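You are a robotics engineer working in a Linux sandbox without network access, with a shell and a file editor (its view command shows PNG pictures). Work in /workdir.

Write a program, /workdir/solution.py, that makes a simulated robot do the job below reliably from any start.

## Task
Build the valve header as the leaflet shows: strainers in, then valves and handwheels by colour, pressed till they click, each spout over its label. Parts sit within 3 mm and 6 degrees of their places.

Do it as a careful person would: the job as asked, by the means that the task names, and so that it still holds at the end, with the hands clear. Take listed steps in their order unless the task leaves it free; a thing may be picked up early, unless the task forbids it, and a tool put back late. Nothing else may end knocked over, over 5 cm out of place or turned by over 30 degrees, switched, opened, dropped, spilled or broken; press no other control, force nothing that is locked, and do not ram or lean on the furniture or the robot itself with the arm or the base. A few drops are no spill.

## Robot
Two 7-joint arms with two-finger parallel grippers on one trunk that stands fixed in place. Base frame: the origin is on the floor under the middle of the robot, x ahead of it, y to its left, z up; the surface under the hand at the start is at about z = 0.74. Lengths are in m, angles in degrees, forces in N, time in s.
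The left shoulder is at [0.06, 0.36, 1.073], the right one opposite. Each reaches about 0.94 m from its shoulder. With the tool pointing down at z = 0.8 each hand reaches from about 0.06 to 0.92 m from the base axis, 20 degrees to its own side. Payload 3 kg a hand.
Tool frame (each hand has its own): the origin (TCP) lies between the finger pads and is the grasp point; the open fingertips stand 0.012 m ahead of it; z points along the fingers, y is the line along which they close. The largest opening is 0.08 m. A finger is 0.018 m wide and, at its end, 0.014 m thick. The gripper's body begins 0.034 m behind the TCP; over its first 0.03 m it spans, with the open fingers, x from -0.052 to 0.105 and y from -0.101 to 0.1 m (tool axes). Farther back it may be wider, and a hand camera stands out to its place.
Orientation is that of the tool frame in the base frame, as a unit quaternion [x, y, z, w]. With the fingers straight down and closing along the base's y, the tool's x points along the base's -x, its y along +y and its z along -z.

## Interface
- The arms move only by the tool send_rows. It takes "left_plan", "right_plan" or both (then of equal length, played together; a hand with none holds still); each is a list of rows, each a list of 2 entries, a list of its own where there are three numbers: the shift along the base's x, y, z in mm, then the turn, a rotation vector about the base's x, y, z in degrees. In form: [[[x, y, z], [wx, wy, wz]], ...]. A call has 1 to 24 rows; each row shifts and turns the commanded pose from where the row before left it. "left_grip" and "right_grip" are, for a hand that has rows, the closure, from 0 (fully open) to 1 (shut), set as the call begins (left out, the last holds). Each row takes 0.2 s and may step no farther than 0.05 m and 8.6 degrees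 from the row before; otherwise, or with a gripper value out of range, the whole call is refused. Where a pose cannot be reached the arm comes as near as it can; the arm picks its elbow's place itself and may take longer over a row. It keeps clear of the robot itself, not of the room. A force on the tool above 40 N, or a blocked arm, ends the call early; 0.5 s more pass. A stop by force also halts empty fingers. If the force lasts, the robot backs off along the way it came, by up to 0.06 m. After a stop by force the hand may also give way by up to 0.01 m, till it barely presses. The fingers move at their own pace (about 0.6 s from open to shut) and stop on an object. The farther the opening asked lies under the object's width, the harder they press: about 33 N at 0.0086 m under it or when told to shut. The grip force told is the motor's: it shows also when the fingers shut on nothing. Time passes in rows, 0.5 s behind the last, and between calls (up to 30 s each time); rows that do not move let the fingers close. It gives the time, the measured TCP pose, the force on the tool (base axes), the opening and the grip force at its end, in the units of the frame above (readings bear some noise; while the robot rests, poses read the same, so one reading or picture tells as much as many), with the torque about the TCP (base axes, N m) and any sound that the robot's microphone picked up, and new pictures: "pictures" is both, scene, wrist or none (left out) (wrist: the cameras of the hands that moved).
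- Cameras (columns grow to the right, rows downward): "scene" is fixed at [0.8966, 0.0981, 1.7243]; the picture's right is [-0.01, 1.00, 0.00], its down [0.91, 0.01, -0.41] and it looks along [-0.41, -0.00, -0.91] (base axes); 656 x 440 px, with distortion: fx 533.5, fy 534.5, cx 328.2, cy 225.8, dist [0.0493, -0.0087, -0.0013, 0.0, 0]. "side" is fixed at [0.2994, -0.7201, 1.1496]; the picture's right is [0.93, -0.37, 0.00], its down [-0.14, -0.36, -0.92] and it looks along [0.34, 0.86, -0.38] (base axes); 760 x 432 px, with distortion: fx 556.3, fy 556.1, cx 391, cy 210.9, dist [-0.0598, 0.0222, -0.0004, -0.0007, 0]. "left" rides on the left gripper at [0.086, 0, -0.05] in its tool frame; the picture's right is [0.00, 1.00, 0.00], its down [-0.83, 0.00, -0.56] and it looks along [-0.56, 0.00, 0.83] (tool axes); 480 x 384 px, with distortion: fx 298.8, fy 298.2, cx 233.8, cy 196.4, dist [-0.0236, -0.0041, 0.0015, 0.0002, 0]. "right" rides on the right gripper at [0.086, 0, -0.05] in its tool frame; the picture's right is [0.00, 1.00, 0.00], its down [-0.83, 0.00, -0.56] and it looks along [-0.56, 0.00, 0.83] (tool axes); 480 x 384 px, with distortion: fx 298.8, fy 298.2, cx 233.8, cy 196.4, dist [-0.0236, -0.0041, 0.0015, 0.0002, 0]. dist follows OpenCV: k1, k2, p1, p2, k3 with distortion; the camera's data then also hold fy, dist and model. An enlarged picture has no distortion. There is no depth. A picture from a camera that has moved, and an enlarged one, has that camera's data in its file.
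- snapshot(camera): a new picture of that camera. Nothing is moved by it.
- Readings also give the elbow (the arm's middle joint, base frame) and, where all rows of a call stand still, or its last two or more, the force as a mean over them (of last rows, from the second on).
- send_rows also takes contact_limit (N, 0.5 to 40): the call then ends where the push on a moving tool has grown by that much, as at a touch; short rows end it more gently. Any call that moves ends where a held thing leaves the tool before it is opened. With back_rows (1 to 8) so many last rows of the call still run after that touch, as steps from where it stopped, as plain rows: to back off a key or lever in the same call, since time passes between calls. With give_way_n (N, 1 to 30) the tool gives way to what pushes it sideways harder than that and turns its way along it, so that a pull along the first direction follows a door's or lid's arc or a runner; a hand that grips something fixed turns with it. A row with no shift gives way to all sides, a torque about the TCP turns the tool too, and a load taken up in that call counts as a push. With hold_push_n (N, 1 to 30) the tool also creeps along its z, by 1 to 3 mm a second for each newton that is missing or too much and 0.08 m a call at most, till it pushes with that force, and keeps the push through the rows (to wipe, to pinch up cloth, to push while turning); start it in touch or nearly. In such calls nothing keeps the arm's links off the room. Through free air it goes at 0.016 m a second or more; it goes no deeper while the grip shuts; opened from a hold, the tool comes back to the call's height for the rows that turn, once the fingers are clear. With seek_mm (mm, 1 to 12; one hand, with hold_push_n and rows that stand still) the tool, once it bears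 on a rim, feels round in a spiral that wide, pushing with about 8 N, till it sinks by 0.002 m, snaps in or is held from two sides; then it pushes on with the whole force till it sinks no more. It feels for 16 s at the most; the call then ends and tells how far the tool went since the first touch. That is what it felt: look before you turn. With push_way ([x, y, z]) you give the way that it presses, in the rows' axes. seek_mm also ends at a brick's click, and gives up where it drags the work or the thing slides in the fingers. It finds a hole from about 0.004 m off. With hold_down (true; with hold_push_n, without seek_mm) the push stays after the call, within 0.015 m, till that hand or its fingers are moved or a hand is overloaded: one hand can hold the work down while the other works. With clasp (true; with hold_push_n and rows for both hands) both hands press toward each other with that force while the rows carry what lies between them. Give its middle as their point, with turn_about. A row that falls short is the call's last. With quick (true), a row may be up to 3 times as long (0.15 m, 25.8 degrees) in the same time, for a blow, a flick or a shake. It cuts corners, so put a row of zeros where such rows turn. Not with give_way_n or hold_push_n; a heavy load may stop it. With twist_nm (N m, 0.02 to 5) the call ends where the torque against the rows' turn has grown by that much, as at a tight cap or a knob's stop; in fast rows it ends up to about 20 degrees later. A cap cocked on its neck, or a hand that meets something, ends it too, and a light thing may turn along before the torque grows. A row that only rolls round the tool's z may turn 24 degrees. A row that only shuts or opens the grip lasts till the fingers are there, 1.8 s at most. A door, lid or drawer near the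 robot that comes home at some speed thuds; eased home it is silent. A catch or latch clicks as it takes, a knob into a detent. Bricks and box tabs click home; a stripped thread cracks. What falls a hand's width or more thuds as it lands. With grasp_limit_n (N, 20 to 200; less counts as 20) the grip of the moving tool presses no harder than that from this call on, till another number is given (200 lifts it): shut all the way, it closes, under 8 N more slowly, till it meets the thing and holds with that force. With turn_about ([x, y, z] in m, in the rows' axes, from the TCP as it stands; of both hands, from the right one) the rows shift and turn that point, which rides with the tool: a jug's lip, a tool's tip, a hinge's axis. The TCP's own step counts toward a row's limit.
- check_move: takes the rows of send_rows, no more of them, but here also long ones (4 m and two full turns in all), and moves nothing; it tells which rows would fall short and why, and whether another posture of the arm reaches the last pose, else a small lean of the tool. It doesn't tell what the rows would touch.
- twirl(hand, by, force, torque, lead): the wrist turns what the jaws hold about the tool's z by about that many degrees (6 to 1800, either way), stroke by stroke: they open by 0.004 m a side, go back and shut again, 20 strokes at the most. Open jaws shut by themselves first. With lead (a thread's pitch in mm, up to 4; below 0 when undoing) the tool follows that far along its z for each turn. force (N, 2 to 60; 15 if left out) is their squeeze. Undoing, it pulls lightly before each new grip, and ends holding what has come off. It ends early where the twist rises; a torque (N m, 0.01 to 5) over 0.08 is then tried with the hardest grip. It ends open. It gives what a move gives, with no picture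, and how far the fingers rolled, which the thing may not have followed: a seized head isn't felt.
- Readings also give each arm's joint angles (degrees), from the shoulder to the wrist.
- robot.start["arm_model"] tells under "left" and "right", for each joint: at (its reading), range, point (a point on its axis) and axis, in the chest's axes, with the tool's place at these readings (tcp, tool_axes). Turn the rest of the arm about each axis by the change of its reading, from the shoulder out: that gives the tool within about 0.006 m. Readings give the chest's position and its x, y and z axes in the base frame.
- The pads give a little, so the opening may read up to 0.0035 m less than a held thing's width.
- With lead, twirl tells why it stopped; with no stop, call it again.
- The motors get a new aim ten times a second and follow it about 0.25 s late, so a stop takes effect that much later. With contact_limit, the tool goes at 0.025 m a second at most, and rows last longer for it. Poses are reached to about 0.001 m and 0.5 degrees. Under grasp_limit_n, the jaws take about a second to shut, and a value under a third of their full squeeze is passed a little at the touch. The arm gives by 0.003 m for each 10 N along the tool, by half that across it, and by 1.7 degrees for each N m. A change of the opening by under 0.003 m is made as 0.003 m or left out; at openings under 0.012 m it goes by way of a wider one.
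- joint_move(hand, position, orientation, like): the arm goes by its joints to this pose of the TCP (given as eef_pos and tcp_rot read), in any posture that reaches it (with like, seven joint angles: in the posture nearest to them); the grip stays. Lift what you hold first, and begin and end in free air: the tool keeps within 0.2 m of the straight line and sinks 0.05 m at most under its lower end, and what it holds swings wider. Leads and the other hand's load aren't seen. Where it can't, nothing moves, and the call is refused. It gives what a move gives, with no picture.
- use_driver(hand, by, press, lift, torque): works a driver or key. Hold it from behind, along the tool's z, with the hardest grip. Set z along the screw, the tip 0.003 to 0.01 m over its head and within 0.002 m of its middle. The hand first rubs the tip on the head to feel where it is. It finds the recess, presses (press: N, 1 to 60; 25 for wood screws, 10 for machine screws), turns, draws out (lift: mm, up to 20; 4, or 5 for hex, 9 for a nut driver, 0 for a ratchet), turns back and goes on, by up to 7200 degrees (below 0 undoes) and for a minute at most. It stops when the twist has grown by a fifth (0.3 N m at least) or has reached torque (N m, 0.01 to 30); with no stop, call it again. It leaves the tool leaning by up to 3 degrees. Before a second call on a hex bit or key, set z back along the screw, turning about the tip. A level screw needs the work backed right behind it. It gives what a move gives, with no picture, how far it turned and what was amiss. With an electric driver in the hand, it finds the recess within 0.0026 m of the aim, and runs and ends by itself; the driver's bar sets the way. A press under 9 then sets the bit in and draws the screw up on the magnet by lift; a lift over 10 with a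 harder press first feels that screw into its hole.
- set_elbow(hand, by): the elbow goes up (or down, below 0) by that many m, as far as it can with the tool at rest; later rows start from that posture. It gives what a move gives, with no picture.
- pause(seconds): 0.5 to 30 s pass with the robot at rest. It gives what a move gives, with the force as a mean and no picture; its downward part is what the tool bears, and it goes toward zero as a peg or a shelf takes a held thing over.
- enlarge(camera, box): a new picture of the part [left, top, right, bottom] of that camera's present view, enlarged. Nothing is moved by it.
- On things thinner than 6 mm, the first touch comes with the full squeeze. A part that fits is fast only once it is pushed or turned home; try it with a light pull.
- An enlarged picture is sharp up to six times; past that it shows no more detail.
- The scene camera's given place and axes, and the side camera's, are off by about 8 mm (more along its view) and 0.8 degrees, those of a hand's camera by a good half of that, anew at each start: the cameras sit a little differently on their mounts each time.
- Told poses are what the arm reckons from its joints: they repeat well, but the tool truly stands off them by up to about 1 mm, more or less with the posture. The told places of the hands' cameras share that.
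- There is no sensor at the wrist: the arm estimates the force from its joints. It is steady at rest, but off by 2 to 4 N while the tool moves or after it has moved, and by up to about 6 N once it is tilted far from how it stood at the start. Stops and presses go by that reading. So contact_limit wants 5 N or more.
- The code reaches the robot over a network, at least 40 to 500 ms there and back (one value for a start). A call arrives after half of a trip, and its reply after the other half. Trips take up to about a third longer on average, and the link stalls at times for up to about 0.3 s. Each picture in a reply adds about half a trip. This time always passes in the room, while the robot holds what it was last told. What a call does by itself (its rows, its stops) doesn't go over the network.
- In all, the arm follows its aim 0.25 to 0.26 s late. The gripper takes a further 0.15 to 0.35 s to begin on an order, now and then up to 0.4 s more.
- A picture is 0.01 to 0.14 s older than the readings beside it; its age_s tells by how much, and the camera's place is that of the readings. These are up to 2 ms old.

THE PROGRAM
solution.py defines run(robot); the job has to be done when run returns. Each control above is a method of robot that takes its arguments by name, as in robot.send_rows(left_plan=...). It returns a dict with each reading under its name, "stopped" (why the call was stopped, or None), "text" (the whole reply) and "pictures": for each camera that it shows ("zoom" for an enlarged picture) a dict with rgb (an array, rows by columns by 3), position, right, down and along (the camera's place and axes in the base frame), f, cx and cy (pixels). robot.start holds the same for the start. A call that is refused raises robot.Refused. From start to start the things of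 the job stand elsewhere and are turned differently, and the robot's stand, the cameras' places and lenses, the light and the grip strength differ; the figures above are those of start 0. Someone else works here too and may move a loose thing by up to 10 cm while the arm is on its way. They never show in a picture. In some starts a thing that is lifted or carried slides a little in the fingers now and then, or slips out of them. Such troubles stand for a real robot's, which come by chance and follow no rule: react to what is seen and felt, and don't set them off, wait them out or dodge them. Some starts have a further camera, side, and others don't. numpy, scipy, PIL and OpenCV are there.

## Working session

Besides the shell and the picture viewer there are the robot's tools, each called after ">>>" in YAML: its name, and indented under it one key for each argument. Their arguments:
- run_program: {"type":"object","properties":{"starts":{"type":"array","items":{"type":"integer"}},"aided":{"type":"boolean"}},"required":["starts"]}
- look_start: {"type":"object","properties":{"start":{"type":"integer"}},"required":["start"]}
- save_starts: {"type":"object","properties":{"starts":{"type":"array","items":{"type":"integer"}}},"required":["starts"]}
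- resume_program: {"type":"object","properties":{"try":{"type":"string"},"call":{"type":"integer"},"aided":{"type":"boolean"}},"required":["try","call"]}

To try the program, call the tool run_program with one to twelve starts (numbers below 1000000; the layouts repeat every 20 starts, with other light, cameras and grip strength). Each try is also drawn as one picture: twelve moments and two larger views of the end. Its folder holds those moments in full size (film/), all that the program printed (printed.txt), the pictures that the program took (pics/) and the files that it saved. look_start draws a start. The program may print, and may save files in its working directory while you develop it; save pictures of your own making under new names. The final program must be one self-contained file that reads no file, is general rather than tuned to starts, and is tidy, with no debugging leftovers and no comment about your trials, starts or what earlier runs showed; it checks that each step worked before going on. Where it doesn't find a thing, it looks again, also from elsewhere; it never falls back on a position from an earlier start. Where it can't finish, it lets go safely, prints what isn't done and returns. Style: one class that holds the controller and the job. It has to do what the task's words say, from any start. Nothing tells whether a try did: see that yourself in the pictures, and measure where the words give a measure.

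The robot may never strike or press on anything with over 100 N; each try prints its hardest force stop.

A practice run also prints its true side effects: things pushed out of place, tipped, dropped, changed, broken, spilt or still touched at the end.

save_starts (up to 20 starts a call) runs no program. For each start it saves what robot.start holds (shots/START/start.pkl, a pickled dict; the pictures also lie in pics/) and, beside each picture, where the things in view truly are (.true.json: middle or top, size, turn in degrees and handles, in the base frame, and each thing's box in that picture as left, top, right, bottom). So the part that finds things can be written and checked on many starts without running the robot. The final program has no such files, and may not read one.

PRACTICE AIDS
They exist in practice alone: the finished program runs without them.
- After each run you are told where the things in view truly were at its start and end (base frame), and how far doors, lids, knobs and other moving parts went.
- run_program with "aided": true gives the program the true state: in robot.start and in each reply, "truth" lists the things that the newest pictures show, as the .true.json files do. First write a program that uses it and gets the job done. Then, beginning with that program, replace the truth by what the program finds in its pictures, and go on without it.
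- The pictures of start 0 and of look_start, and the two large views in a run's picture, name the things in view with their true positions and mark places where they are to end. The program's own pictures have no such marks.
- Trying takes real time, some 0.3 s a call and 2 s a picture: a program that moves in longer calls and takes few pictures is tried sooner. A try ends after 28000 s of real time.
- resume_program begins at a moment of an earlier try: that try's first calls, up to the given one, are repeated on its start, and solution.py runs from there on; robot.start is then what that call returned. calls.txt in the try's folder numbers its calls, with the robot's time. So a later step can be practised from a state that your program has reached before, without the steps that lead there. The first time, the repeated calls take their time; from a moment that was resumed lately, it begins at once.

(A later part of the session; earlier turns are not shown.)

```bash
cd /workdir && sed -n 1,420p src/b_job.py
```

```text
def fit_header(view, pose, bare):
    """Fits the header near the pose; gives the fit and its score."""
    outline = header_outline(bare)
    pose = refine([view], outline, levelled(pose), (8, 8, 3, 0.15, 0.15, 3), (6, 5, 4, 3, 2, 2, 1.5, 1.5))
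    return pose, match(view, outline, pose[None], 0.6, 0.25)[0]


def fit_held(view, close, kind, pose):
    """Fits a part between the fingers, which may have slid or swung there; gives the fit and its score."""
    tool, outline = view.tool, OUTLINES[kind]
    x, z, swing = grid(np.arange(-9, 9.1, 1.5), np.arange(-9, 19, 1.5), np.arange(-28, 29, 4)).T
    poses = tool @ frame(np.c_[x, 0 * x, z], np.outer(swing, (0, 1, 0))) @ inverse(tool) @ pose
    scores = match(view, outline, poses, 1.5)
    axis = (inverse(tool) @ pose)[:3, 2]
    pivot = tool @ frame(turn=(0, np.degrees(np.arctan2(axis[0], axis[2])), 0))
    spread = (4, 0.7, 4, 0.7, 5, 5 if kind == "valve" else 0.01)
    fits = [refine([view], outline, start, spread, pivot=pivot) for start in [pose, *poses[np.argsort(-scores)[:3]]]]
    fits = [refine([close], outline, fit, spread, (3, 2, 2, 1.5, 1.5, 1.5), pivot) for fit in fits]
    scores = match(close, outline, np.array(fits), 0.6)
    best = (scores + (0.04, 0, 0, 0)).argmax()     # it has most likely stayed as it was
    return fits[best], scores[best]


def is_standing(part):
    return tilt_of(part.pose) < 6


def centre(part):
    return part.pose @ middle_of(part.kind)


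def surface(part):
    return placed(part.pose, skin(part.kind))


def alike(a, b, within):
    """Whether two records of a part agree in place and attitude."""
    agree = a.pose[:3, 2] @ b.pose[:3, 2]
    return apart(centre(a), centre(b)) < within and (abs(agree) if a.kind == "strainer" else agree) > 0.96


def overlap(a, b):
    return apart(centre(a), centre(b)) < 0.4 * (PARTS[a.kind].width + PARTS[b.kind].width)


# ---------------------------------------------------------------- the hand among the things

def pointing_down(position, yaw=0.0, pitch=0.0):
    """The tool with its fingers down and, at yaw 0, its camera on the robot's side; pitch lifts the camera."""
    return frame(position, (0, 0, yaw)) @ frame(turn=(0, 180 + pitch, 0))


def path(start, end, step):
    """Poses from one to the other that begin and end gently, no farther apart than step."""
    shift, turn = end[:3, 3] - start[:3, 3], turn_of(end @ inverse(start))
    count = int(np.ceil(1.5 * max(np.linalg.norm(shift) / step, np.linalg.norm(turn) / 8))) + 1
    share = np.linspace(0, 1, count + 1)[1:, None]
    share = share * share * (3 - 2 * share)
    poses = frame(turn=share * turn) @ start
    poses[:, :3, 3] = start[:3, 3] + share * shift
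    return list(poses)


def finger_corners(opening, side):
    pad = grid((-10, 10), (opening / 2, opening / 2 + 12), (-8, FINGERTIP))
    root = grid((-12, 12), (opening / 2 + 2, opening / 2 + 25), (-30,))
    return np.vstack([pad, root]) * (1, side, 1)


def lowest_finger(tool):
    return placed(tool, finger_corners(0, 1))[:, 2].min()


def clearance(tool, opening, points):
    """Least gap between the points and a hand that comes to this pose fingers first; below 0 if they meet."""
    half = opening / 2
    x0, x1, y0, y1, front = np.array([
        (-10, 10, half, half + 14, FINGERTIP), (-12, 12, half, half + 24, -10),    # the fingers and their roots
        (-26, 26, -104, 104, -34), (-54, 0, -22, 22, -44),                         # the gripper's body
        (0, 112, -22, 22, -50), (-60, 60, -104, 104, -80)]).T[..., None]           # the camera and the wrist
    x, y, z = placed(inverse(tool), points).T
    beyond = np.array([np.maximum(x0 - x, x - x1), np.maximum(y0 - np.abs(y), np.abs(y) - y1), z - front])
    return (np.linalg.norm(np.maximum(beyond, 0), axis=0) + np.minimum(beyond.max(0), 0)).min(initial=np.inf)


def header_points():
    """Points on top of the header's plate, pipe, clamps and ports."""
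    angle, y = grid(np.radians(np.arange(0, 181, 30)), np.arange(-156, 157, 8)).T
    pipe = np.c_[16 * np.cos(angle), y, 29 + 16 * np.sin(angle)]
    angle, y, z = grid(np.radians(np.arange(0, 360, 30)), PORT_Y, (55, PORT_TOP)).T
    ports = np.c_[13 * np.cos(angle), y + 13 * np.sin(angle), z]
    plate = grid(np.arange(-77, 38, 9.5), np.arange(-170, 171, 10), (FLOORS[2] - 2,))
    return np.vstack([plate, pipe, ports, grid(np.arange(-22, 23, 11), (-86, -74, 74, 86), (45, 60))])


def facing(part, yaw):
    """The part's pose; a fallen strainer, whose ends are alike, has its top toward the camera of a hand at that yaw."""
    axis, camera = part.pose[:3, 2], pointing_down((0, 0, 0), yaw)[:3, 0]
    return upended(part.kind, part.pose) if part.kind == "strainer" and axis @ camera + axis[2] < 0 else part.pose


def grasp_pose(part, way):
    """The tool's pose for that way of taking the part, the fingertips no lower than what the part lies on."""
    point = (facing(part, way.yaw) @ frame((0, 0, way.hold)))[:3, 3]
    tool = pointing_down(point, way.yaw, way.pitch)
    return tool if is_standing(part) else raised(tool, max(3, surface(part)[:, 2].min() - 1 - lowest_finger(tool)))


def pinched(part, way, tool):
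    """How the part lies in the tool's frame once the fingers have centred and squared it."""
    grasp = inverse(tool) @ facing(part, way.yaw)
    point, axis = (grasp @ frame((0, 0, way.hold)))[:3, 3], grasp[:3, 2]
    square = axis * ((0, 1, 0) if way.endwise else (1, 0, 1))
    return frame(point * (1, 0, 1), np.degrees(np.cross(axis, square / np.linalg.norm(square)))) @ frame(-point) @ grasp


# ---------------------------------------------------------------- the job

class HeaderJob:
    """Drives the two hands and keeps what is known of the things on the table.

    A step that goes wrong raises RuntimeError, and the part is tried again from where it then is.
    A part that can't be found or got at raises LookupError, and waits till the others of its kind are done.
    """

    def __init__(self, robot):
        self.robot = robot
        self.hands = [SimpleNamespace(name=name, correction=np.eye(4), held=None, parked=False) for name in SHOULDERS]
        self.read(robot.start)
        for hand in self.hands:
            hand.aim = hand.tool
            hand.mount = inverse(hand.tool) @ told_pose(robot.start["pictures"][hand.name])
        self.table = TABLE
        self.header = None
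        self.middle = None                         # where the header stood at first, amid the trays and the leaflet
        self.colours = None
        self.loose = []
        self.mounted = {}
        self.blocked = []                          # grasps that came to nothing
        self.trail = None                          # where a part was last known to be before it went missing
        self.searched = []                         # the places from which it has been looked for since

    # ------------------------------------------------------------ moving

    def read(self, reply):
        for hand in self.hands:
            if f"{hand.name}_eef_pos" in reply:
                hand.tool = frame(np.asarray(reply[f"{hand.name}_eef_pos"]) * 1000)
                hand.tool[:3, :3] = Rotation.from_quat(reply[f"{hand.name}_tcp_rot"]).as_matrix()
                hand.force = np.asarray(reply[f"{hand.name}_contact_force"], float)
                hand.width = reply[f"{hand.name}_grip_width"] * 1000
        return reply

    def send(self, hand, poses, opening=None, **options):
        """Plays rows through the poses; gives the last reply. Rows count from the commanded pose, hand.aim."""
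        if opening is not None:
            options[f"{hand.name}_grip"] = float(np.clip(1 - opening / 80, 0, 1))
        hand.parked = False
        for first in range(0, len(poses), 24):
            batch = poses[first:first + 24]
            rows = [[(b[:3, 3] - a[:3, 3]).tolist(), turn_of(b @ inverse(a)).tolist()]
                    for a, b in zip([hand.aim] + batch, batch)]
            reply = self.read(self.robot.send_rows(**{f"{hand.name}_plan": rows}, **options))
            hand.aim = hand.tool if reply["stopped"] else batch[-1]
            if hand.held and hand.width < hand.held.width - 6:
                self.trail, self.searched = hand.tool, []
                raise RuntimeError(f"the {self.let_go(hand).kind} slipped out of the {hand.name} hand")
            if reply["stopped"]:
                break
        return reply

    def glide(self, hand, *poses, step=30.0, **options):
        """Moves through free air by way of the poses. Where the tool ends corrects the reckoning of the commanded pose."""
        rows = [row for a, b in zip((hand.aim,) + poses, poses) for row in path(a, b, step)]
        stopped = self.send(hand, rows + [poses[-1]], **options)["stopped"]
        error = inverse(poses[-1]) @ hand.tool
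        if stopped or np.linalg.norm(error[:3, 3]) > 6:
            hand.aim = hand.tool
            raise RuntimeError(f"the {hand.name} hand did not get where it was sent: {stopped or 'out of reach'}")
        hand.aim = hand.aim @ frame(0.35 * error[:3, 3], 0.35 * turn_of(error))

    def feel(self, hand, pose, short=2.5, step=12.0):
        """Moves slowly to the pose, and may meet something within short mm of it. The force reading
        wanders, so a stop counts as a touch only if it comes twice at the same place."""
        for _ in range(5):
            before = hand.tool
            stopped = self.send(hand, path(hand.aim, pose, step) + [pose], contact_limit=6)["stopped"]
            if not stopped or np.linalg.norm(hand.tool[:3, 3] - before[:3, 3]) < 1.5:
                break
        if np.linalg.norm(hand.tool[:3, 3] - pose[:3, 3]) > max(short, 0 if stopped else 6):
            raise RuntimeError(f"something is in the {hand.name} hand's way")

    def grip(self, hand, opening):
        self.send(hand, [hand.aim], opening=opening)

    def let_go(self, hand):
        part, hand.held = hand.held, None
        self.grip(hand, part.opening)
        return part

    def draw_back(self, hand, distance):
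        self.glide(hand, hand.aim @ frame((0, 0, -distance)), step=15)

    def overhead(self, hand, pose):
        """The pose, raised where need be till the hand and its load pass over everything."""
        load = placed(hand.held.grasp, skin(hand.held.kind)) if hand.held else np.zeros((1, 3))
        hang = max(np.linalg.norm(load, axis=1).max(), FINGERTIP + 5)
        top = self.table + 200 if self.header is None else self.obstacles()[:, 2].max()
        return raised(pose, max(top + hang + 18 - pose[2, 3], 0))

    def travel(self, hand, pose, **options):
        """Goes to the pose over the things, the other hand having made room."""
        for other in self.hands:
            if other is not hand:
                self.park(other)
        self.cross(hand, pose, **options)

    def cross(self, hand, pose, **options):
        if apart(hand.aim, pose) < 15 and np.linalg.norm(turn_of(pose @ inverse(hand.aim))) < 10:
            self.glide(hand, pose, **options)
            return
        start, end = self.overhead(hand, hand.aim), self.overhead(hand, pose)
        first, last = self.swivel(hand, start), self.swivel(hand, end)
        ways = [start] + [self.swivelled(hand, start + share * (end - start), first + share * (last - first))
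                          for share in np.linspace(0, 1, 2 + int(abs(last - first) // 100))[1:-1]] + [end]
        rows = [row for a, b in zip(ways, ways[1:]) for row in path(a, b, 45)]
        if self.middle is not None and min(clearance(row, 80, self.leaflet()) for row in rows) < 15:
            ways = [start] + [frame((min(self.middle[0] - 50 - way[0, 3], 0), 0, 0)) @ way for way in ways] + [end]
        ways = [hand.aim] + ways + [pose]
        self.glide(hand, *[b for a, b in zip(ways, ways[1:]) if not np.allclose(a, b)], **options)

    def park(self, hand):
        if not hand.parked:
            self.cross(hand, pointing_down((450, 1.2 * SHOULDERS[hand.name][1], self.table + 280)), step=45)
            hand.parked = True

    def reach(self, hand, pose):
        return np.linalg.norm(pose[:2, 3] - SHOULDERS[hand.name])

    def within_reach(self, hand, pose, most, least=1.0):
        """The pose, drawn in toward the shoulder where it lies too far off and pushed out where too near."""
        reach = self.reach(hand, pose)
        return frame((*(pose[:2, 3] - SHOULDERS[hand.name]) * (np.clip(reach, least, most) / reach - 1), 0)) @ pose

    def bearing(self, hand, pose):
        """The way from the shoulder to the pose, and the sign of the turn that is outward for this arm."""
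        x, y = pose[:2, 3] - SHOULDERS[hand.name]
        return np.degrees(np.arctan2(y, x)), -np.sign(SHOULDERS[hand.name][1])

    def swivel(self, hand, pose):
        bearing, outward = self.bearing(hand, pose)
        return wrapped(outward * (yaw_of(pose) - bearing) - np.mean(SWIVELS)) + np.mean(SWIVELS)

    def swivelled(self, hand, place, swivel, pitch=0.0):
        bearing, outward = self.bearing(hand, place)
        return pointing_down(place[:3, 3], bearing + outward * swivel, pitch)

    # ------------------------------------------------------------ looking

    def view_of(self, hand, picture, zoom=1.0):
        told = told_pose(picture)
        view = make_view(picture, told @ hand.correction, zoom)
        view.tool, view.opening = told @ inverse(hand.mount), hand.width
        return view

    def look(self, hand):
        return self.view_of(hand, self.robot.snapshot(camera=hand.name)["pictures"][hand.name])

    def look_closer(self, hand, view, points):
        """An enlarged picture of the part of the view that shows the points."""
        pixels = np.clip(project(view, points), 0, view.size)
        low, high = pixels.min(0) - 12, pixels.max(0) + 12
        zoom = float(np.clip((view.size / (high - low)).min(), 1.5, 4))
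        half = view.size / zoom / 2
        middle = np.clip((low + high) / 2, half, view.size - half)
        box = [int(value) for value in (*(middle - half), *(middle + half))]
        return self.view_of(hand, self.robot.enlarge(camera=hand.name, box=box)["pictures"]["zoom"], zoom)

    def past_hand(self, hand, view):
        """The view with the fingers and what they hold marked as hiding it."""
        view = SimpleNamespace(**{**vars(view), "free": view.free.copy()})
        for side in (-1, 1):
            cover(view, placed(view.tool, finger_corners(view.opening, side)))
        if hand.held:
            cover(view, placed(view.tool @ hand.held.grasp, skin(hand.held.kind)))
        return view

    def port(self, number, height=0.0):
        """Upright pose over a port, turned as the header is."""
        return frame((self.header @ frame((0, PORT_Y[number], height)))[:3, 3], (0, 0, yaw_of(self.header)))

    def spot_header(self, view):
        """Brings the header's pose up to date, if the view shows it."""
        bare = [port for port in range(4) if ("valve", port) not in self.mounted]
        guesses = [] if self.header is None else [self.header]
        for guess in header_guesses(view, self.table, self.colours):
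            if all(apart(guess, other) > 2 for other in guesses):
                guesses.append(guess)
        fits = [fit_header(view, guess, bare) for guess in guesses]
        poses = [pose for pose, score in fits if score > 0.5 and self.labels_agree(view, pose)]
        if poses:
            self.header = poses[match(view, header_outline(bare), np.array(poses), 0.6, 1.0).argmax()]
            self.table = self.header[2, 3]
        return bool(poses)

    def labels_agree(self, view, header):
        seen = label_colours(view, header)
        if self.colours is None:
            return "plain" not in seen and len(set(seen) - {None}) >= 2
        return sum((colour == known) - (colour not in (None, known)) for colour, known in zip(seen, self.colours)) > 0

    def find_header(self):
        """Looks for the header from high over the table."""
        for x, y in grid((500, 600, 400), (0, 200, -200)):
            hand = self.hands[int(y <= 0)]
            self.travel(hand, pointing_down((x, y, self.table + 310)))
            if self.spot_header(self.past_hand(hand, self.look(hand))):
                return
        raise RuntimeError("the header is not to be seen")

    def calibrate(self, hand):
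        """Finds how the hand's camera sits on its mount, from three pictures of the header,
        and reads the labels."""
        for attempt in range(4):
            middle = self.within_reach(hand, self.header @ frame((-40, 0, 175 + 10 * attempt)), 735)
            views, seen = [], []
            for x, y, z, yaw in ((-30, -60, 15, 20), (-30, 60, 15, -20), (25, 0, -15, 0)):
                self.travel(hand, pointing_down(middle[:3, 3] + (x, y, z), yaw_of(self.header) + yaw), opening=80)
                views.append(self.look(hand))
                seen.append(self.spot_header(self.past_hand(hand, views[-1])))
            if not all(seen):
                self.find_header()
                continue
            change, header = mount_error(views, self.header)
            views = [self.past_hand(hand, view) for view in views]
            if min(match(view, header_outline(range(4)), header[None], 0.6, 0.25)[0] for view in views) > 0.6:
                hand.correction, self.header = hand.correction @ change, header
                readings = zip(*(label_colours(view, header) for view in views))
                colours = [max(HUES, key=reading.count) if set(reading) & set(HUES) else None for reading in readings]
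                if set(colours) == set(HUES):
                    self.colours = colours
                if self.colours:
                    return
        raise RuntimeError("the header and its labels could not be measured")

    # ------------------------------------------------------------ the loose parts

    def fitted(self):
        """The surfaces of the parts that are on the header."""
        return [placed(self.header @ pose, skin(kind)) for (kind, _), pose in self.mounted.items()]

    def obstacles(self):
        return np.vstack([placed(self.header, header_points()), *self.fitted(), *map(surface, self.loose)])

    def leaflet(self):
        """Points on the front of the room kept for the leaflet, which leans back behind the header."""
        y, z = grid(np.arange(-252, 253, 12), np.arange(0, 270, 12)).T
        return self.middle + np.c_[90 + 0.45 * z, y, z]

    def open_table(self, places):
        """Which of the places are neither on the header's pipe nor in the leaflet's room."""
        x, y, _ = np.abs(placed(inverse(self.header), places)).T
        ahead, aside, _ = (places - self.middle).T
        return ~((x < 18) & (y < 155) | (ahead > 125) & (np.abs(aside) < 200))

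    def confirmed(self, hand, view, part, free):
        """The part, fitted anew in an enlarged picture unless it is plain to see; None if it isn't there."""
        if free or part.score < SURE + 0.1:
            close = self.past_hand(hand, self.look_closer(hand, view, surface(part)))
            part = fit_part(close, part.kind, part.pose, free)
            if free and is_standing(part):
                part = fit_part(close, part.kind, levelled(part.pose), False)
        rests = -10 < surface(part)[:, 2].min() - self.table < 18 and self.open_table(centre(part)[None, :3, 3])[0]
        perched = not free and part.kind != "strainer" and any(apart(part.pose, self.port(k)) < 5 for k in range(4))
        return part if (rests or perched) and part.score > SURE - 0.05 * free else None

    def note(self, part):
        """Records the part in place of what was thought to be there. As brass may pass for yellow,
        that colour doesn't overrule an earlier reading."""
        for old in self.loose:
            if old.kind == part.kind and alike(old, part, 10) and part.colour in (None, "yellow"):
                part.colour = old.colour or part.colour
        self.loose = [old for old in self.loose if not overlap(old, part)] + [part]

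    def forget(self, part):
        self.loose = [other for other in self.loose if other is not part]

    def note_parts(self, hand, view, kind, free, doubt=0.3, near=None):
        """Looks for parts of one kind, all over the view or near a place, and notes those that are confirmed."""
        def where(places):
            return self.open_table(places) & (near is None or np.linalg.norm(places[:, :2] - near[:2, 3], axis=1) < 130)

        for points in self.fitted():
            cover(view, points)
        tried, found = [], []
        for part in candidates(view, kind, self.table, free, where):
            known = any(alike(part, other, 8) for other in tried) or any(overlap(part, other) for other in found)
            likely = part.score > doubt and (free or part.colour or kind != "wheel")
            if likely and not known and len(tried) - len(found) < 5:
                tried.append(part)
                part = self.confirmed(hand, view, part, free)
                if part and (part.colour or kind != "wheel"):
                    found.append(part)
                    self.note(part)
        for part in found:
            cover(view, surface(part))
        return found

    def note_landed(self, hand, view, kind, port):
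        """Sees whether a part has landed on its port: a strainer is then home, the others have to be taken again."""
        shape = PARTS[kind]
        poses = np.array([self.port(port, height) for height in np.arange(shape.seat, shape.rim + 2, 1.5)])
        close = self.past_hand(hand, self.look_closer(hand, view, np.vstack(placed(poses[[0, -1]], skin(kind)))))
        part = fit_part(close, kind, poses[match(close, BODIES[kind], poses, 1.5).argmax()], False)
        if kind == "strainer":
            if part.score > 0.4 and np.linalg.norm(part.pose[:3, 3] - poses[0, :3, 3]) < 2.5:
                self.mounted[kind, port] = inverse(self.header) @ part.pose
        elif part.score > SURE:
```

```bash
cd /workdir && sed -n 420,811p src/b_job.py
```

```text
        elif part.score > SURE:
            self.note(part)

    def next_lookout(self, kind):
        """A place not yet searched from: where the part went missing or else beside the header, then all around that."""
        first = np.array({"strainer": (20, -305, 165), "valve": (-20, 305, 185), "wheel": (-20, -305, 185)}[kind])
        if self.trail is not None:
            x, y, _ = self.trail[:3, 3] - self.middle
            first = np.array([min(x - 40, 20), y, 185])
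        places = [first, *grid((0, -130, -260), range(-540, 541, 120), (175,)), *grid((110,), (-400, 400), (175,))]
        places = [place for place in places if all(np.linalg.norm(place - other) > 30 for other in self.searched)]
        if not places:
            raise LookupError(f"the {kind} is nowhere to be seen")
        self.searched.append(min(places, key=lambda place: np.linalg.norm(place - first)))
        return pointing_down(self.middle + self.searched[-1])

    def may_be(self, part, colour):
        """Whether the part may have that colour; one that is already on the header was misread."""
        return part.colour in [colour, None] + [self.colours[port] for kind, port in self.mounted if kind == part.kind]

    def known(self, kind, colour):
        return [part for part in self.loose if part.kind == kind and self.may_be(part, colour)]

    def search(self, kind, colour, port):
        """Looks from the next place for a loose part of that kind and colour, and notes all that it sees."""
        pose = self.next_lookout(kind)
        hand = min(self.hands, key=lambda hand: self.reach(hand, pose))
        self.travel(hand, self.within_reach(hand, pose, EASY_REACH, LEAST_REACH))
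        view = self.past_hand(hand, self.look(hand))
        if self.trail is not None and apart(self.trail, self.port(port)) < 60 and apart(pose, self.port(port)) < 150:
            self.note_landed(hand, view, kind, port)
        for each in ("valve", "wheel", "strainer"):            # a piece of a larger part may pass for a smaller one
            if any((each, number) not in self.mounted for number in range(4)):
                self.note_parts(hand, view, each, False, 0.35 if each == kind else SURE)
        if self.trail is not None or not self.known(kind, colour):
            self.note_parts(hand, view, kind, True)

    def look_again(self, hand, part, colour):
        """The part as it is now, which may not be where it was; None if it is nowhere near or of another colour."""
        view, free = self.past_hand(hand, self.look(hand)), not is_standing(part)
        seen = self.confirmed(hand, view, fit_part(view, part.kind, part.pose, free), free)
        if seen and alike(seen, part, 10):
            self.note(seen)
            return seen if self.may_be(seen, colour) else None
        self.forget(part)
        for free in (False, True):
            found = [other for other in self.note_parts(hand, view, part.kind, free, near=part.pose)
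                     if self.may_be(other, colour)]
            if found:
                return min(found, key=lambda other: (other.colour != colour, apart(other.pose, part.pose)))
        self.trail = part.pose
        return None

    # ------------------------------------------------------------ taking up and putting down

    def ways_to_take(self, hand, part):
        """Grasps of the part, each with a cost for all that speaks against it but lack of room.
        A standing part is taken so that it can be mounted, a fallen one so that it is soonest stood up."""
        shape, standing = PARTS[part.kind], is_standing(part)
        for yaw in np.arange(-180, 180, 2.0):
            level = pointing_down(part.pose[:3, 3], yaw)
            swivel, askew = self.swivel(hand, level), wrapped(yaw - yaw_of(part.pose))
            ahead, aside, down = facing(part, yaw)[:3, 2] @ level[:3, :3]
            slant, swing = np.degrees(np.arcsin(min(abs(aside), 1))), np.degrees(np.arctan2(ahead, -down))
            endwise = slant > 78
            if not SWIVELS[0] < swivel < SWIVELS[1] or slant > 20 and not endwise:
                continue
            holds = [shape.grip] if standing else [shape.height / 2] if endwise else shape.holds
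            spout = abs(part.pose[:3, 0] @ level[:3, 1]) * (part.kind == "valve" and not standing and not endwise)
            for pitch, hold in grid((0, -14, 14, -28, 28), holds):
                wrist = self.reach(hand, level @ frame((-200 * np.sin(np.radians(pitch)), 0, 0)))
                sticks_out = spout * (abs(hold - SPOUT_Z) < 15)    # the closing fingers roll such a spout upright
                if pitch < -14 and abs(swivel - TIPPING) > 25 and wrist < 650 or sticks_out > 0.85:
                    continue
                cost = 0.01 * abs(yaw) + 0.02 * abs(pitch) + 0.002 * wrist + 0.3 * max(wrist - FULL_REACH, 0)
                if standing:
                    cost += 5 * (pitch != 0) + (part.kind == "valve") * (0.1 * abs(wrapped(askew, 180)) + 3 * (abs(askew) > 90))
                elif endwise:
                    cost += 9 + 0.2 * (90 - slant)
                else:
                    tumbles = np.ceil(max(abs(swing + pitch - 9) - 57, 0) / 90)
                    cost += 5 * tumbles + 0.15 * slant + 3 * (hold < 15) + 2 * sticks_out
                width = shape.height if endwise else shape.width
                yield SimpleNamespace(cost=cost, yaw=yaw, pitch=pitch, hold=hold, endwise=endwise, width=width,
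                                      opening=min(width + 14, 80) if endwise else shape.opening + 22 * sticks_out)

    def best_way(self, hand, part):
        """The grasp that costs least, with the room that it leaves the hand."""
        points = np.vstack([self.obstacles(), self.leaflet()])
        points = points[np.linalg.norm(points[:, :2] - part.pose[:2, 3], axis=1) < 260]
        best = SimpleNamespace(cost=np.inf)
        for way in sorted(self.ways_to_take(hand, part), key=lambda way: way.cost):
            if way.cost >= best.cost:
                break
            tool = grasp_pose(part, way)
            way.room = clearance(tool, way.opening, points)
            way.cost += np.interp(way.room, (-30, -4, 1, 6), (120, 25, 1.5, 0))
            way.cost += 6 * sum(apart(tool, tried) < 6 and np.linalg.norm(turn_of(inverse(tried) @ tool)) < 12
                                for tried in self.blocked)
            best = min(best, way, key=lambda way: way.cost)
        return best

    def approach(self, hand, part, colour, room):
        """Comes down over a part in two stages, looking again at each. Gives the part as it then is
        and the way to take it, or None if it has gone or isn't the one wanted."""
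        low = False
        for _ in range(8):
            way = self.best_way(hand, part)
            if way.room < room:
                raise LookupError(f"there is no room to take the {part.kind}")
            over = surface(part)[:, 2].max() + FINGERTIP + 7
            level = self.within_reach(hand, pointing_down((*grasp_pose(part, way)[:2, 3], 0), way.yaw), FULL_REACH)
            self.travel(hand, raised(level, max(self.table + 115, over + 12)), opening=way.opening)
            if low:
                self.feel(hand, raised(level, over), short=30)
            before, part = part, self.look_again(hand, part, colour)
            if part is None:
                return None
            if low and alike(part, before, 4):
                return part, way
            low = alike(part, before, 12)
        raise RuntimeError(f"the {part.kind} could not be pinned down")

    def pick(self, hand, part, colour, room):
        """Takes the part up, unless it turns out not to be there."""
        found = self.approach(hand, part, colour, room)
        if found is None:
            return
        part, way = found
        tool = grasp_pose(part, way)
        self.blocked.append(tool)
        self.feel(hand, raised(tool, hand.aim[2, 3] - tool[2, 3] + 0.2 * abs(way.pitch)))
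        self.feel(hand, tool, short=2.5 if is_standing(part) else 5)
        self.grip(hand, 0)
        if abs(hand.width - way.width) > 3:
            self.grip(hand, way.opening)
            raise RuntimeError(f"the fingers did not close on the {part.kind}")
        self.blocked.pop()
        self.forget(part)
        part.grasp, part.width, part.opening, part.tries = pinched(part, way, hand.tool), hand.width, way.opening, 0
        hand.held = part
        self.glide(hand, self.overhead(hand, hand.aim), step=12)

    def check_hold(self, hand):
        """Measures how the part lies in the fingers. Gives whether that worked, and the view past it."""
        part, view = hand.held, self.look(hand)
        close = self.look_closer(hand, view, placed(view.tool @ part.grasp, skin(part.kind)))
        pose, score = fit_held(view, close, part.kind, view.tool @ part.grasp)
        if score > 0.4:
            if part.kind == "wheel" and tilt_of(pose) < 20:
                pose = rib_turned(close, pose)
            part.grasp = inverse(view.tool) @ pose
            if part.kind != "strainer" and self.well_held(hand):
                part.colour = part_colour(close, part.kind, pose) or part.colour
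        return score > 0.4, self.past_hand(hand, view)

    def free_spot(self):
        """A place on the table before the header, which both hands reach, away from all that is known."""
        points = np.vstack([self.obstacles()] + [tried[:3, 3] for tried in self.blocked])
        spots = [frame((self.middle[0] - back, self.middle[1] / 2 + y, self.table))
                 for back, y in grid((215, 260), (0, 60, -60, 120, -120, 180, -180))]
        return max(spots, key=lambda spot: min(np.linalg.norm(points[:, :2] - spot[:2, 3], axis=1).min(), 125))

    def way_down(self, hand, spot):
        """The tool's pose that sets the held part down at the spot: on its foot if the hand can pitch that far,
        else in the way of resting nearest to that, with its top where the next grasp wants it."""
        part = hand.held
        points, wanted = placed(part.grasp, skin(part.kind)), self.swivelled(hand, spot, TIPPING)[:3, 0]

        def cost(attitude):
            tool = self.swivelled(hand, spot, *attitude)
            pose = tool @ part.grasp
            rest, toward = 90 * round(tilt_of(pose) / 90), pose[:3, 2] @ wanted
            lean = abs(tilt_of(pose) - rest + 3 * (rest == 90))
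            toward = abs(toward) if part.kind == "strainer" else toward
            astray = np.degrees(np.arccos(np.clip(toward, -1, 1))) if rest == 90 else abs(yaw_of(pose))
            drop = placed(tool, points)[:, 2].min() - lowest_finger(tool)
            return rest / 9 + 0.3 * lean + 50 * (lean > 13) + 0.03 * astray + 0.02 * abs(attitude[1]) + max(drop - 2, 0)

        attitudes = [*grid(range(-85, 180, 6), range(-8, 15, 2)), *grid((TIPPING,), range(-36, 55, 2))]
        tool = self.swivelled(hand, spot, *min(attitudes, key=cost))
        return raised(tool, self.table - min(placed(tool, points)[:, 2].min(), lowest_finger(tool)))

    def put_down(self, hand):
        """Sets the held part down on the free table, to be taken again another way or by the other hand."""
        spot = self.free_spot()
        self.travel(hand, self.overhead(hand, self.way_down(hand, spot)))
        self.check_hold(hand)
        tool = self.way_down(hand, spot)
        self.travel(hand, raised(tool, 80))
        self.blocked.append(tool)
        self.feel(hand, raised(tool, 6))
        self.blocked.pop()
        self.send(hand, path(hand.aim, raised(tool, -8), 2), contact_limit=5)
        pose = hand.tool @ hand.held.grasp
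        part = self.let_go(hand)
        part.pose = frame((*pose[:2, 3], self.table), (0, 0, yaw_of(pose))) if tilt_of(pose) < 20 else pose
        self.note(part)
        self.draw_back(hand, 60)

    # ------------------------------------------------------------ mounting

    def tool_for(self, hand, place):
        """The tool's pose that brings the held part upright to the place, turned with it where that counts."""
        part = hand.held
        yaw = yaw_of(pointing_down((0, 0, 0)) @ part.grasp)
        turn = {"strainer": 0, "valve": yaw, "wheel": wrapped(yaw, 45)}[part.kind]
        return place @ frame(turn=(0, 0, yaw - turn)) @ inverse(part.grasp)

    def well_held(self, hand):
        """Whether the part can be mounted as it lies in the fingers."""
        tool = self.tool_for(hand, frame())
        return tilt_of(tool) > 165 and abs(yaw_of(tool)) < 30 and tool[2, 3] > PARTS[hand.held.kind].grip - 6

    def fit_mounted(self, views, kind, port):
        pose = self.header @ self.mounted[kind, port]
        pose = refine(views, OUTLINES[kind], pose, (1, 1, 2, 2, 2, 4 if kind == "valve" else 0.01))
        return pose, match(views[-1], OUTLINES[kind], pose[None], 0.6)[0]

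    def seat_pose(self, view, kind, port):
        """Where the part is to end; a wheel follows its valve's stem."""
        if kind != "wheel":
            return self.port(port, PARTS[kind].seat)
        return self.fit_mounted([view], "valve", port)[0] @ frame((0, 0, PARTS[kind].seat - PARTS["valve"].seat))

    def line_up(self, hand, port):
        """Brings the held part just over its place; gives the tool's pose with the part home."""
        kind, colour = hand.held.kind, self.colours[port]
        over = PARTS[kind].rim - PARTS[kind].seat + 5
        self.travel(hand, raised(self.tool_for(hand, self.port(port, PARTS[kind].seat)), over + 30))
        for _ in range(6):
            seen, view = self.check_hold(hand)
            if not seen or not self.well_held(hand):
                raise RuntimeError(f"the {kind} has shifted too far in the fingers")
            if kind != "strainer" and hand.held.colour != colour:
                raise RuntimeError(f"the {kind} in the hand is not {colour}")
            if not self.spot_header(view):
                self.find_header()
                raise RuntimeError("the header was not where it had been")
            home = self.tool_for(hand, self.seat_pose(view, kind, port))
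            error = inverse(view.tool) @ raised(home, over)
            if np.linalg.norm(error[:3, 3]) < 2.5 and np.linalg.norm(turn_of(error)) < 3:
                return home
            if apart(view.tool, home) > 8:
                self.travel(hand, raised(home, over + 30))
            else:
                self.feel(hand, raised(home, over))
        raise RuntimeError(f"the {kind} could not be lined up")

    def feed(self, hand, home, stop, most):
        """Pushes the part down its line in short steps, till it stands stop mm over home or takes
        the force most. Each step makes good what the arm yields sideways under load; where the
        part is held up, the line gives way to the sideways force. Gives whether it clicked."""
        rest, line = hand.force, home[:2, 3].copy()
        inward = (SHOULDERS[hand.name] - line) / self.reach(hand, home)
        offset, turn, clicked, stalls = np.zeros(2), np.zeros(3), False, 0
        for _ in range(80):
            force, height = hand.force - rest, hand.tool[2, 3] - home[2, 3]
            stalls += force[2] > most
            if height < stop + 0.5 or stalls > 5 or clicked and force[2] > 24:
                break
            step = 0 if force[2] > most else min(3.0 if force[2] < min(12, most - 3) else 1.5, height - stop)
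            aim = frame(turn=turn) @ home
            aim[:3, 3] = (*(line + offset + inward * 0.08 * max(force[2] - 2, 0)), hand.aim[2, 3] - step)
            reply = self.send(hand, path(hand.aim, aim, 4.5))
            clicked = clicked or any(sound in str(reply.get("heard")) for sound in ("snap", "click"))
            if reply["stopped"]:
                break
            force, sunk = hand.force - rest, height - (hand.tool[2, 3] - home[2, 3])
            sideways = np.linalg.norm(force[:2])
            if sunk < 1 and force[2] > 3 and sideways > max(2.5, 0.2 * force[2]):
                line += force[:2] / sideways * min(0.1 * sideways, 0.5)
            offset = np.clip(offset + 0.4 * (line - hand.tool[:2, 3]), -4, 4)
            turn = np.clip(turn + 0.3 * turn_of(home @ inverse(hand.tool)), -1.5, 1.5)
        self.send(hand, path(hand.aim, hand.tool, 2.5))
        return clicked

    def mount(self, hand, port):
        """A strainer is lowered till the fingers nearly meet the port; the others are pressed till they click."""
        kind, shape = hand.held.kind, PARTS[hand.held.kind]
        home = self.line_up(hand, port)
        stop = max(self.port(port, PORT_TOP)[2, 3] + 1.5 - lowest_finger(home), 0.5) if kind == "strainer" else -6
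        clicked = self.feed(hand, home, stop, shape.push)
        if not clicked and hand.tool[2, 3] - home[2, 3] > max(stop, 1) + 2.5:
            self.glide(hand, raised(hand.aim, home[2, 3] + shape.rim - shape.seat + 8 - hand.aim[2, 3]), step=5)
            raise RuntimeError(f"the {kind} did not go home")
        self.mounted[kind, port] = frame((0, PORT_Y[port], shape.seat))
        self.let_go(hand)
        self.draw_back(hand, 45)
        self.check_seat(hand, kind, port, clicked)

    def check_seat(self, hand, kind, port, clicked):
        """Sees that the part is home, and presses it with the shut fingers while that is in doubt."""
        shape = PARTS[kind]
        for pressed in range(3):
            view = self.past_hand(hand, self.look(hand))
            self.spot_header(view)
            close = self.look_closer(hand, view, placed(self.port(port, shape.seat), skin(kind)))
            pose, score = self.fit_mounted([view, close], kind, port)
            home = score > 0.3 and np.linalg.norm((inverse(self.port(port, shape.seat)) @ pose)[:3, 3]) < 2.5
            if home and (clicked or pressed or kind == "strainer"):
                self.mounted[kind, port] = inverse(self.header) @ pose
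                return
            top = self.port(port, shape.seat + shape.height + FINGERTIP) @ pointing_down((0, 0, 0))
            self.glide(hand, raised(top, 10), opening=0)
            clicked = self.feed(hand, top, -3, shape.push) or clicked
            self.glide(hand, raised(top, 12 + 8 * pressed), opening=shape.opening)
        if not clicked:
            del self.mounted[kind, port]
            self.trail = self.port(port)
            raise RuntimeError(f"the {kind} is not on its seat")

    def serves(self, hand, port):
        nearest = min(self.reach(each, self.port(port)) for each in self.hands)
        return self.reach(hand, self.port(port)) <= max(EASY_REACH, nearest)

    def carrier(self, part, port):
        """The hand that is to take the part: for a standing one, a hand that also reaches its port, if there is one."""
        def cost(hand):
            to_part, to_port = self.reach(hand, part.pose), self.reach(hand, self.port(port))
            return max(to_part, FULL_REACH), not self.serves(hand, port), max(to_part, to_port)
        return min(self.hands, key=cost if is_standing(part) else lambda hand: self.best_way(hand, part).cost)

    def advance(self, kind, port, room):
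        """Takes the next step toward having a part of that kind on the port."""
        colour = None if kind == "strainer" else self.colours[port]
        hand = next((hand for hand in self.hands if hand.held), None)
        if hand:
            fit = hand.held.colour in (colour, None) and self.well_held(hand) and self.serves(hand, port)
            hand.held.tries += 1
            if fit and hand.held.tries <= 2:
                self.mount(hand, port)
            else:
                self.put_down(hand)
        elif self.known(kind, colour) and (self.trail is None or self.searched):
            part = min(self.known(kind, colour), key=lambda part: (
                part.colour != colour, not is_standing(part), apart(part.pose, self.port(port))))
            self.pick(self.carrier(part, port), part, colour, room)
        else:
            self.search(kind, colour, port)

    def install(self, kind, port, room):
        """Fetches one part and mounts it; room is the least gap to other things with which it may be taken."""
        self.trail, self.searched = None, []
        for _ in range(70):
            if (kind, port) in self.mounted:
                return
            try:
                self.advance(kind, port, room)
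            except RuntimeError as trouble:
                print(f"{kind} {port + 1}: {trouble}")
            except LookupError as trouble:
                print(f"{kind} {port + 1} has to wait: {trouble}")
                return

    def build(self):
        if not any(self.spot_header(self.past_hand(hand, self.view_of(hand, self.robot.start["pictures"][hand.name])))
                   for hand in self.hands):
            self.find_header()
        for hand in self.hands:
            self.calibrate(hand)
        self.middle = self.header[:3, 3].copy()
        for kind in PARTS:
            for room, port in grid((0, -20), range(4)).tolist():
                self.install(kind, port, room)
            if any((kind, port) not in self.mounted for port in range(4)):
                return

    def finish(self, hand):
        """Sets down what the hand may still hold, and takes it clear of the work."""
        for _ in range(3):
            try:
                if hand.held:
                    self.put_down(hand)
                self.park(hand)
                return
            except (RuntimeError, self.robot.Refused) as trouble:
                print(f"While leaving: {trouble}")

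    def run(self):
        try:
            self.build()
        except (RuntimeError, self.robot.Refused) as trouble:
            print(f"Stopped: {trouble}")
        for hand in self.hands:
            self.finish(hand)
        missing = [f"{kind} {port + 1}" for kind in PARTS for port in range(4) if (kind, port) not in self.mounted]
        print("Not done: " + ", ".join(missing) if missing else "The header is built.")


def run(robot):
    HeaderJob(robot).run()
```

```bash
cd /workdir && sed -n 350,375p src/a_vision.py; cat src/z_dev.py; cat drop.sh; cat ev.sh; cat rp.py
```

```text
    steps = np.arange(-span - 3, span + 3.01, 0.5)
    across = 0
    for slide in (-1.2, 0, 1.2):
        at = (pixels + slide * along)[:, None] + steps[:, None] * normals[:, None]
        across = across + cv2.remap(view.image, at.astype(np.float32), None, cv2.INTER_CUBIC,
                                    borderMode=cv2.BORDER_REPLICATE) / 3
    step = np.linalg.norm(across[:, 6:-2] - across[:, 2:-6], axis=2) / 2
    line = (across[:, 8:] + across[:, :-8] - 2 * across[:, 4:-4]).mean(2) / 2
    strength, steps = np.where(out[:, 7:] > 0, line, step), steps[5:-5]
    before, middle, after = strength[:, :-2], strength[:, 1:-1], strength[:, 2:]
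    peaks = (middle >= before) & (middle > after) & (middle > 2 * view.noise)
    merit = peaks * np.sqrt(np.abs(middle)) * np.exp(-(steps / span) ** 2)
    best = np.arange(len(out)), merit.argmax(1)
    found = peaks[best]
    offset = steps[best[1]] + 0.25 * (before - after)[best] / np.minimum((before - 2 * middle + after)[best], -1e-6)
    return out[found, :3], (pixels + offset[:, None] * normals)[found], normals[found]


def pull(view, outline, pose, span, nudges):
    """Normal equations for the parameters of nudges, which are poses in the camera's frame:
    the present one, then one for a step of 0.01 in each parameter."""
    points, edges, normals = nearest_edges(view, outline, pose, span * view.zoom ** 0.6)
    errors = ((to_pixels(view, placed(nudges, points)) - edges) * normals).sum(-1) / view.zoom ** 0.6
    slopes = (errors[1:] - errors[0]) / 0.01
    weights = 1 / (1 + (errors[0] / max(span / 3, 0.4)) ** 2) ** 2
    return (slopes * weights) @ slopes.T, (slopes * weights) @ errors[0]


# ======== dev layer
import time as _time, traceback as _tb, pickle as _pk
np.set_printoptions(suppress=True, linewidth=200, precision=2)
_LOG = []
def _f(v, d=1): return ' '.join(f'{x:.{d}f}' for x in np.ravel(v))
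def _p(T): return _f(T[:3, 3]) + ' r ' + _f(turn_of(T))
def _pt(T): return _f(T[:3, 3]) + ' r ' + _f(turn_of(T @ inverse(pointing_down((0, 0, 0)))))
_log = open('log.txt', 'w')
_N = [0]; _T = [0.0]; _P = [-1]
def L(*a): print(f'[{_N[0]} p{_P[0]}]', *a, file=_log, flush=True)
class _Robot:
    def __init__(s, r): s.r = r; s.start = r.start; s.Refused = r.Refused; s.truth = r.start.get('truth')
    def __getattr__(s, name):
        fn = getattr(s.r, name)
        def call(**kw):
            rep = fn(**kw); _N[0] += 1; _T[0] = rep.get('time', _T[0]) or _T[0]
            _P[0] += len(rep.get('pictures') or {})
            if rep.get('truth'): s.truth = rep['truth']
            if name == 'send_rows':
                h = 'left' if 'left_plan' in kw else 'right'
                T = frame(np.asarray(rep[h + '_eef_pos']) * 1000); T[:3, :3] = Rotation.from_quat(rep[h + '_tcp_rot']).as_matrix()
                L('     ', h[0], len(kw[h + '_plan']), _f(T[:3, 3]), f'yaw {yaw_of(T):.1f} pitch {np.degrees(np.arcsin(T[2, 0])):.1f}', 'F', _f(rep[h + '_contact_force']), 'w', _f(rep[h + '_grip_width'] * 1000), rep.get('heard', ''), (rep['stopped'] or '')[:60])
            return rep
        return call
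def _wrap(name, after=None, owner=None):
    owner = owner or HeaderJob
    fn = globals()[name] if owner == 'g' else getattr(owner, name)
    def w(*a, **k):
        if after is None: L(name, *[getattr(x, 'name', None) or (f'{x.kind} {x.colour} {x.score:.2f} {_p(x.pose)}' if hasattr(x, 'kind') else '' if hasattr(x, 'free') else x) for x in a[1:]])
        r = fn(*a, **k)
        if after: after(r, *a)
        return r
    if owner == 'g': globals()[name] = w
    else: setattr(owner, name, w)
def _true(job, kind, pose):
    best = None
    for t in job.robot.truth or []:
        if {'strainer': 'mesh strainer', 'valve': 'push-fit valve', 'wheel': ' handwheel', 'header': 'copper header'}[kind] in t['name']:
            c = np.array(t['centre']) * 1000; c[2] = t['foot_top_z'][0] * 1000
            c += frame(turn=(0, 0, t['yaw'] + 90))[:3, 0] * {'valve': 7.8, 'header': 20}.get(kind, 0)
            e = pose[:3, 3] - c
            if t['tilt'] > 3: e = placed(pose, np.array([[-7.8 * (kind == 'valve'), 0, PARTS[kind].height / 2]]))[0] - np.array(t['centre']) * 1000
            if best is None or np.linalg.norm(e) < np.linalg.norm(best[0]): best = (e, t)
    return f"ERR {_f(best[0])} yaw {best[1]['yaw'] + 90:.0f} tilt {best[1]['tilt']} {best[1]['name'][:6]}" if best else ''
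def _r(p): return f'{p.kind} {p.colour} {p.score:.2f} {_f(centre(p)[:3, 3])} tilt {tilt_of(p.pose):.0f} head {np.degrees(np.arctan2(p.pose[1, 2], p.pose[0, 2])) if tilt_of(p.pose) > 6 else yaw_of(p.pose):.0f}' if p else 'None'
for _n in ('pick', 'mount', 'put_down', 'search', 'note_landed', 'calibrate', 'find_header'): _wrap(_n)
_wrap('spot_header', lambda r, j, v: L('  header', r, _p(j.header) if r else '', _true(j, 'header', j.header) if r else ''))
_wrap('mount_error', lambda r, *a: L('  MOUNT', _f(r[0][:3, 3], 2), _f(turn_of(r[0]), 2), 'header', _p(r[1])), 'g')
_wrap('confirmed', lambda r, j, h, v, p, free: L('  confirm', int(free), _r(p), '->', _r(r) if r is not p else 'same', _true(j, r.kind, r.pose) if r else ''))
_wrap('fit_part', lambda p, v, *a: v.zoom > 1 and p.score < 0.6 and L('    zoomfit', _r(p)), 'g')
_wrap('look_again', lambda p, j, *a: L('  AGAIN', _r(p)))
_wrap('best_way', lambda w, j, h, p: L('  WAY', h.name, f'cost {w.cost:.1f} room {w.room:.1f} yaw {w.yaw} pitch {w.pitch} hold {w.hold} end {w.endwise}'))
_wrap('way_down', lambda t, j, h, s: L('  DOWN', _f(t[:3, 3]), f'yaw {yaw_of(t):.0f} pitch {np.degrees(np.arcsin(t[2, 0])):.0f} part tilt {tilt_of(t @ h.held.grasp):.0f}'))
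_wrap('fit_held', lambda r, v, c, kind, pose: L('  HELD', kind, f'{r[1]:.2f}', 'was', _p(pointing_down((0, 0, 0)) @ inverse(v.tool) @ pose), 'now', _p(pointing_down((0, 0, 0)) @ inverse(v.tool) @ r[0])), 'g')
_wrap('fit_mounted', lambda r, j, views, kind, port: L('  MOUNTED' if len(views) > 1 else '  stem', kind, port, f'{r[1]:.2f}', _p(inverse(j.port(port)) @ r[0]), _true(j, kind, r[0])))
_wrap('line_up', lambda r, j, h, port: L('  HOME', _pt(r)))
_install = HeaderJob.install
def _inst(j, kind, port, room):
    if (kind, port) not in j.mounted: L('install', kind, port, room)
    _install(j, kind, port, room)
HeaderJob.install = _inst
_print = print
def print(*a, **k):
    if 'file' not in k: L('PRINT', *a)
    _print(*a, **k)
def run(robot):
    t0 = _time.process_time()
    try:
        j = HeaderJob(_Robot(robot)); _pk.dump({h.name: h.mount for h in j.hands}, open('mounts.pkl', 'wb')); j.run()
    except Exception: L(_tb.format_exc()); raise
    print(f'calls {_N[0]} time {_T[0]:.0f} cpu {_time.process_time() - t0:.0f}')
#!/bin/bash
# usage: drop.sh "{'valve':0.8}" "(30,330)" seed
cd /workdir; { echo "CHANCE=$1; RANGE=$2; SEED=${3:-0}; SKIP=(); PORT=${4:-0}"; cat tmp/x4_base.py; } > tmp/x4.py; ./exp.sh tmp/x4.py
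#!/bin/bash
# events of a run, without row lines
grep -v '^\[[0-9]* p[0-9-]*\]       [lr] ' /workdir/runs/$1/log.txt | grep -v "  header\|zoomfit\|  stem\|HOME" | cut -c1-${2:-170}
import sys,re,glob,json,os
sys.path.insert(0,'/workdir')
exec(open('/workdir/src/a_vision.py').read()+open('/workdir/src/b_job.py').read())
from mont import mont
np.set_printoptions(suppress=True,linewidth=160,precision=2)
def rundir(r): return glob.glob(f"/workdir/runs/{int(str(r).split(chr(95))[0]):03d}_start{str(r).split(chr(95))[1] if chr(95) in str(r) else chr(42)}")[0]
def corr(r):
    m=[list(map(float,l.split('MOUNT ')[1].split()[:6])) for l in open(rundir(r)+'/log.txt') if ' MOUNT ' in l]
    return {h:frame(x[:3],x[3:]) for h,x in zip(('left','right'),m)}
MOUNT=frame((86,0,-50.7))
MOUNT[:3,:3]=np.array([[0,1,0],[-np.cos(np.radians(34.2)),0,-np.sin(np.radians(34.2))],[-np.sin(np.radians(34.2)),0,np.cos(np.radians(34.2))]]).T
def files(r): return sorted((f for f in glob.glob(f'{rundir(r)}/pics/*.png') if not os.path.basename(f).startswith('000')),key=lambda f:int(os.path.basename(f).split('_')[0]))
def view(r,n):
    F=files(r); f=F[n]; p=json.load(open(f[:-4]+'.json')); p['rgb']=cv2.imread(f)[:,:,::-1]
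    k=n
    while F[k].split('_')[-1][:-4] not in('left','right'): k-=1
    hand=F[k].split('_')[-1][:-4]
    t=told_pose(p); v=make_view(p,t@corr(r).get(hand,np.eye(4)),p['f']/298.8 if 'dist' not in p else 1.0); v.tool=t@inverse(__import__('pickle').load(open(rundir(r)+'/mounts.pkl','rb'))[hand] if os.path.exists(rundir(r)+'/mounts.pkl') else MOUNT); v.rgb=p['rgb']; v.hand=hand
    return v
def overlay(view,items,k=1):
    im=cv2.resize(np.ascontiguousarray(view.rgb[:,:,::-1]).astype(np.uint8),None,fx=k,fy=k,interpolation=cv2.INTER_CUBIC)
    for outline,pose,*txt in items:
        if callable(outline): out,px,_=drawn(view,outline,pose[None]); px=px[0][out[0,:,6]>0]
        else: px=project(view,placed(pose,outline))
        for u in px: cv2.circle(im,tuple((((u+.5)*k-.5)*16).astype(int).tolist()),12,(255,0,255),-1,cv2.LINE_AA,4)
        if txt and len(px): cv2.putText(im,txt[0],tuple((px.max(0)*k).astype(int).tolist()),0,0.4,(255,255,0),1)
    return im
if __name__=='__main__':
    r=sys.argv[1]; F=files(r); ims=[]
    for n in eval(sys.argv[2]):
        im=cv2.imread(F[n]); cv2.putText(im,f'p{n}',(4,18),0,0.6,(255,0,255),2); ims.append(im)
    mont(ims,'tmp/a.jpg',int(sys.argv[3]) if len(sys.argv)>3 else 3,int(sys.argv[4]) if len(sys.argv)>4 else None)
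```

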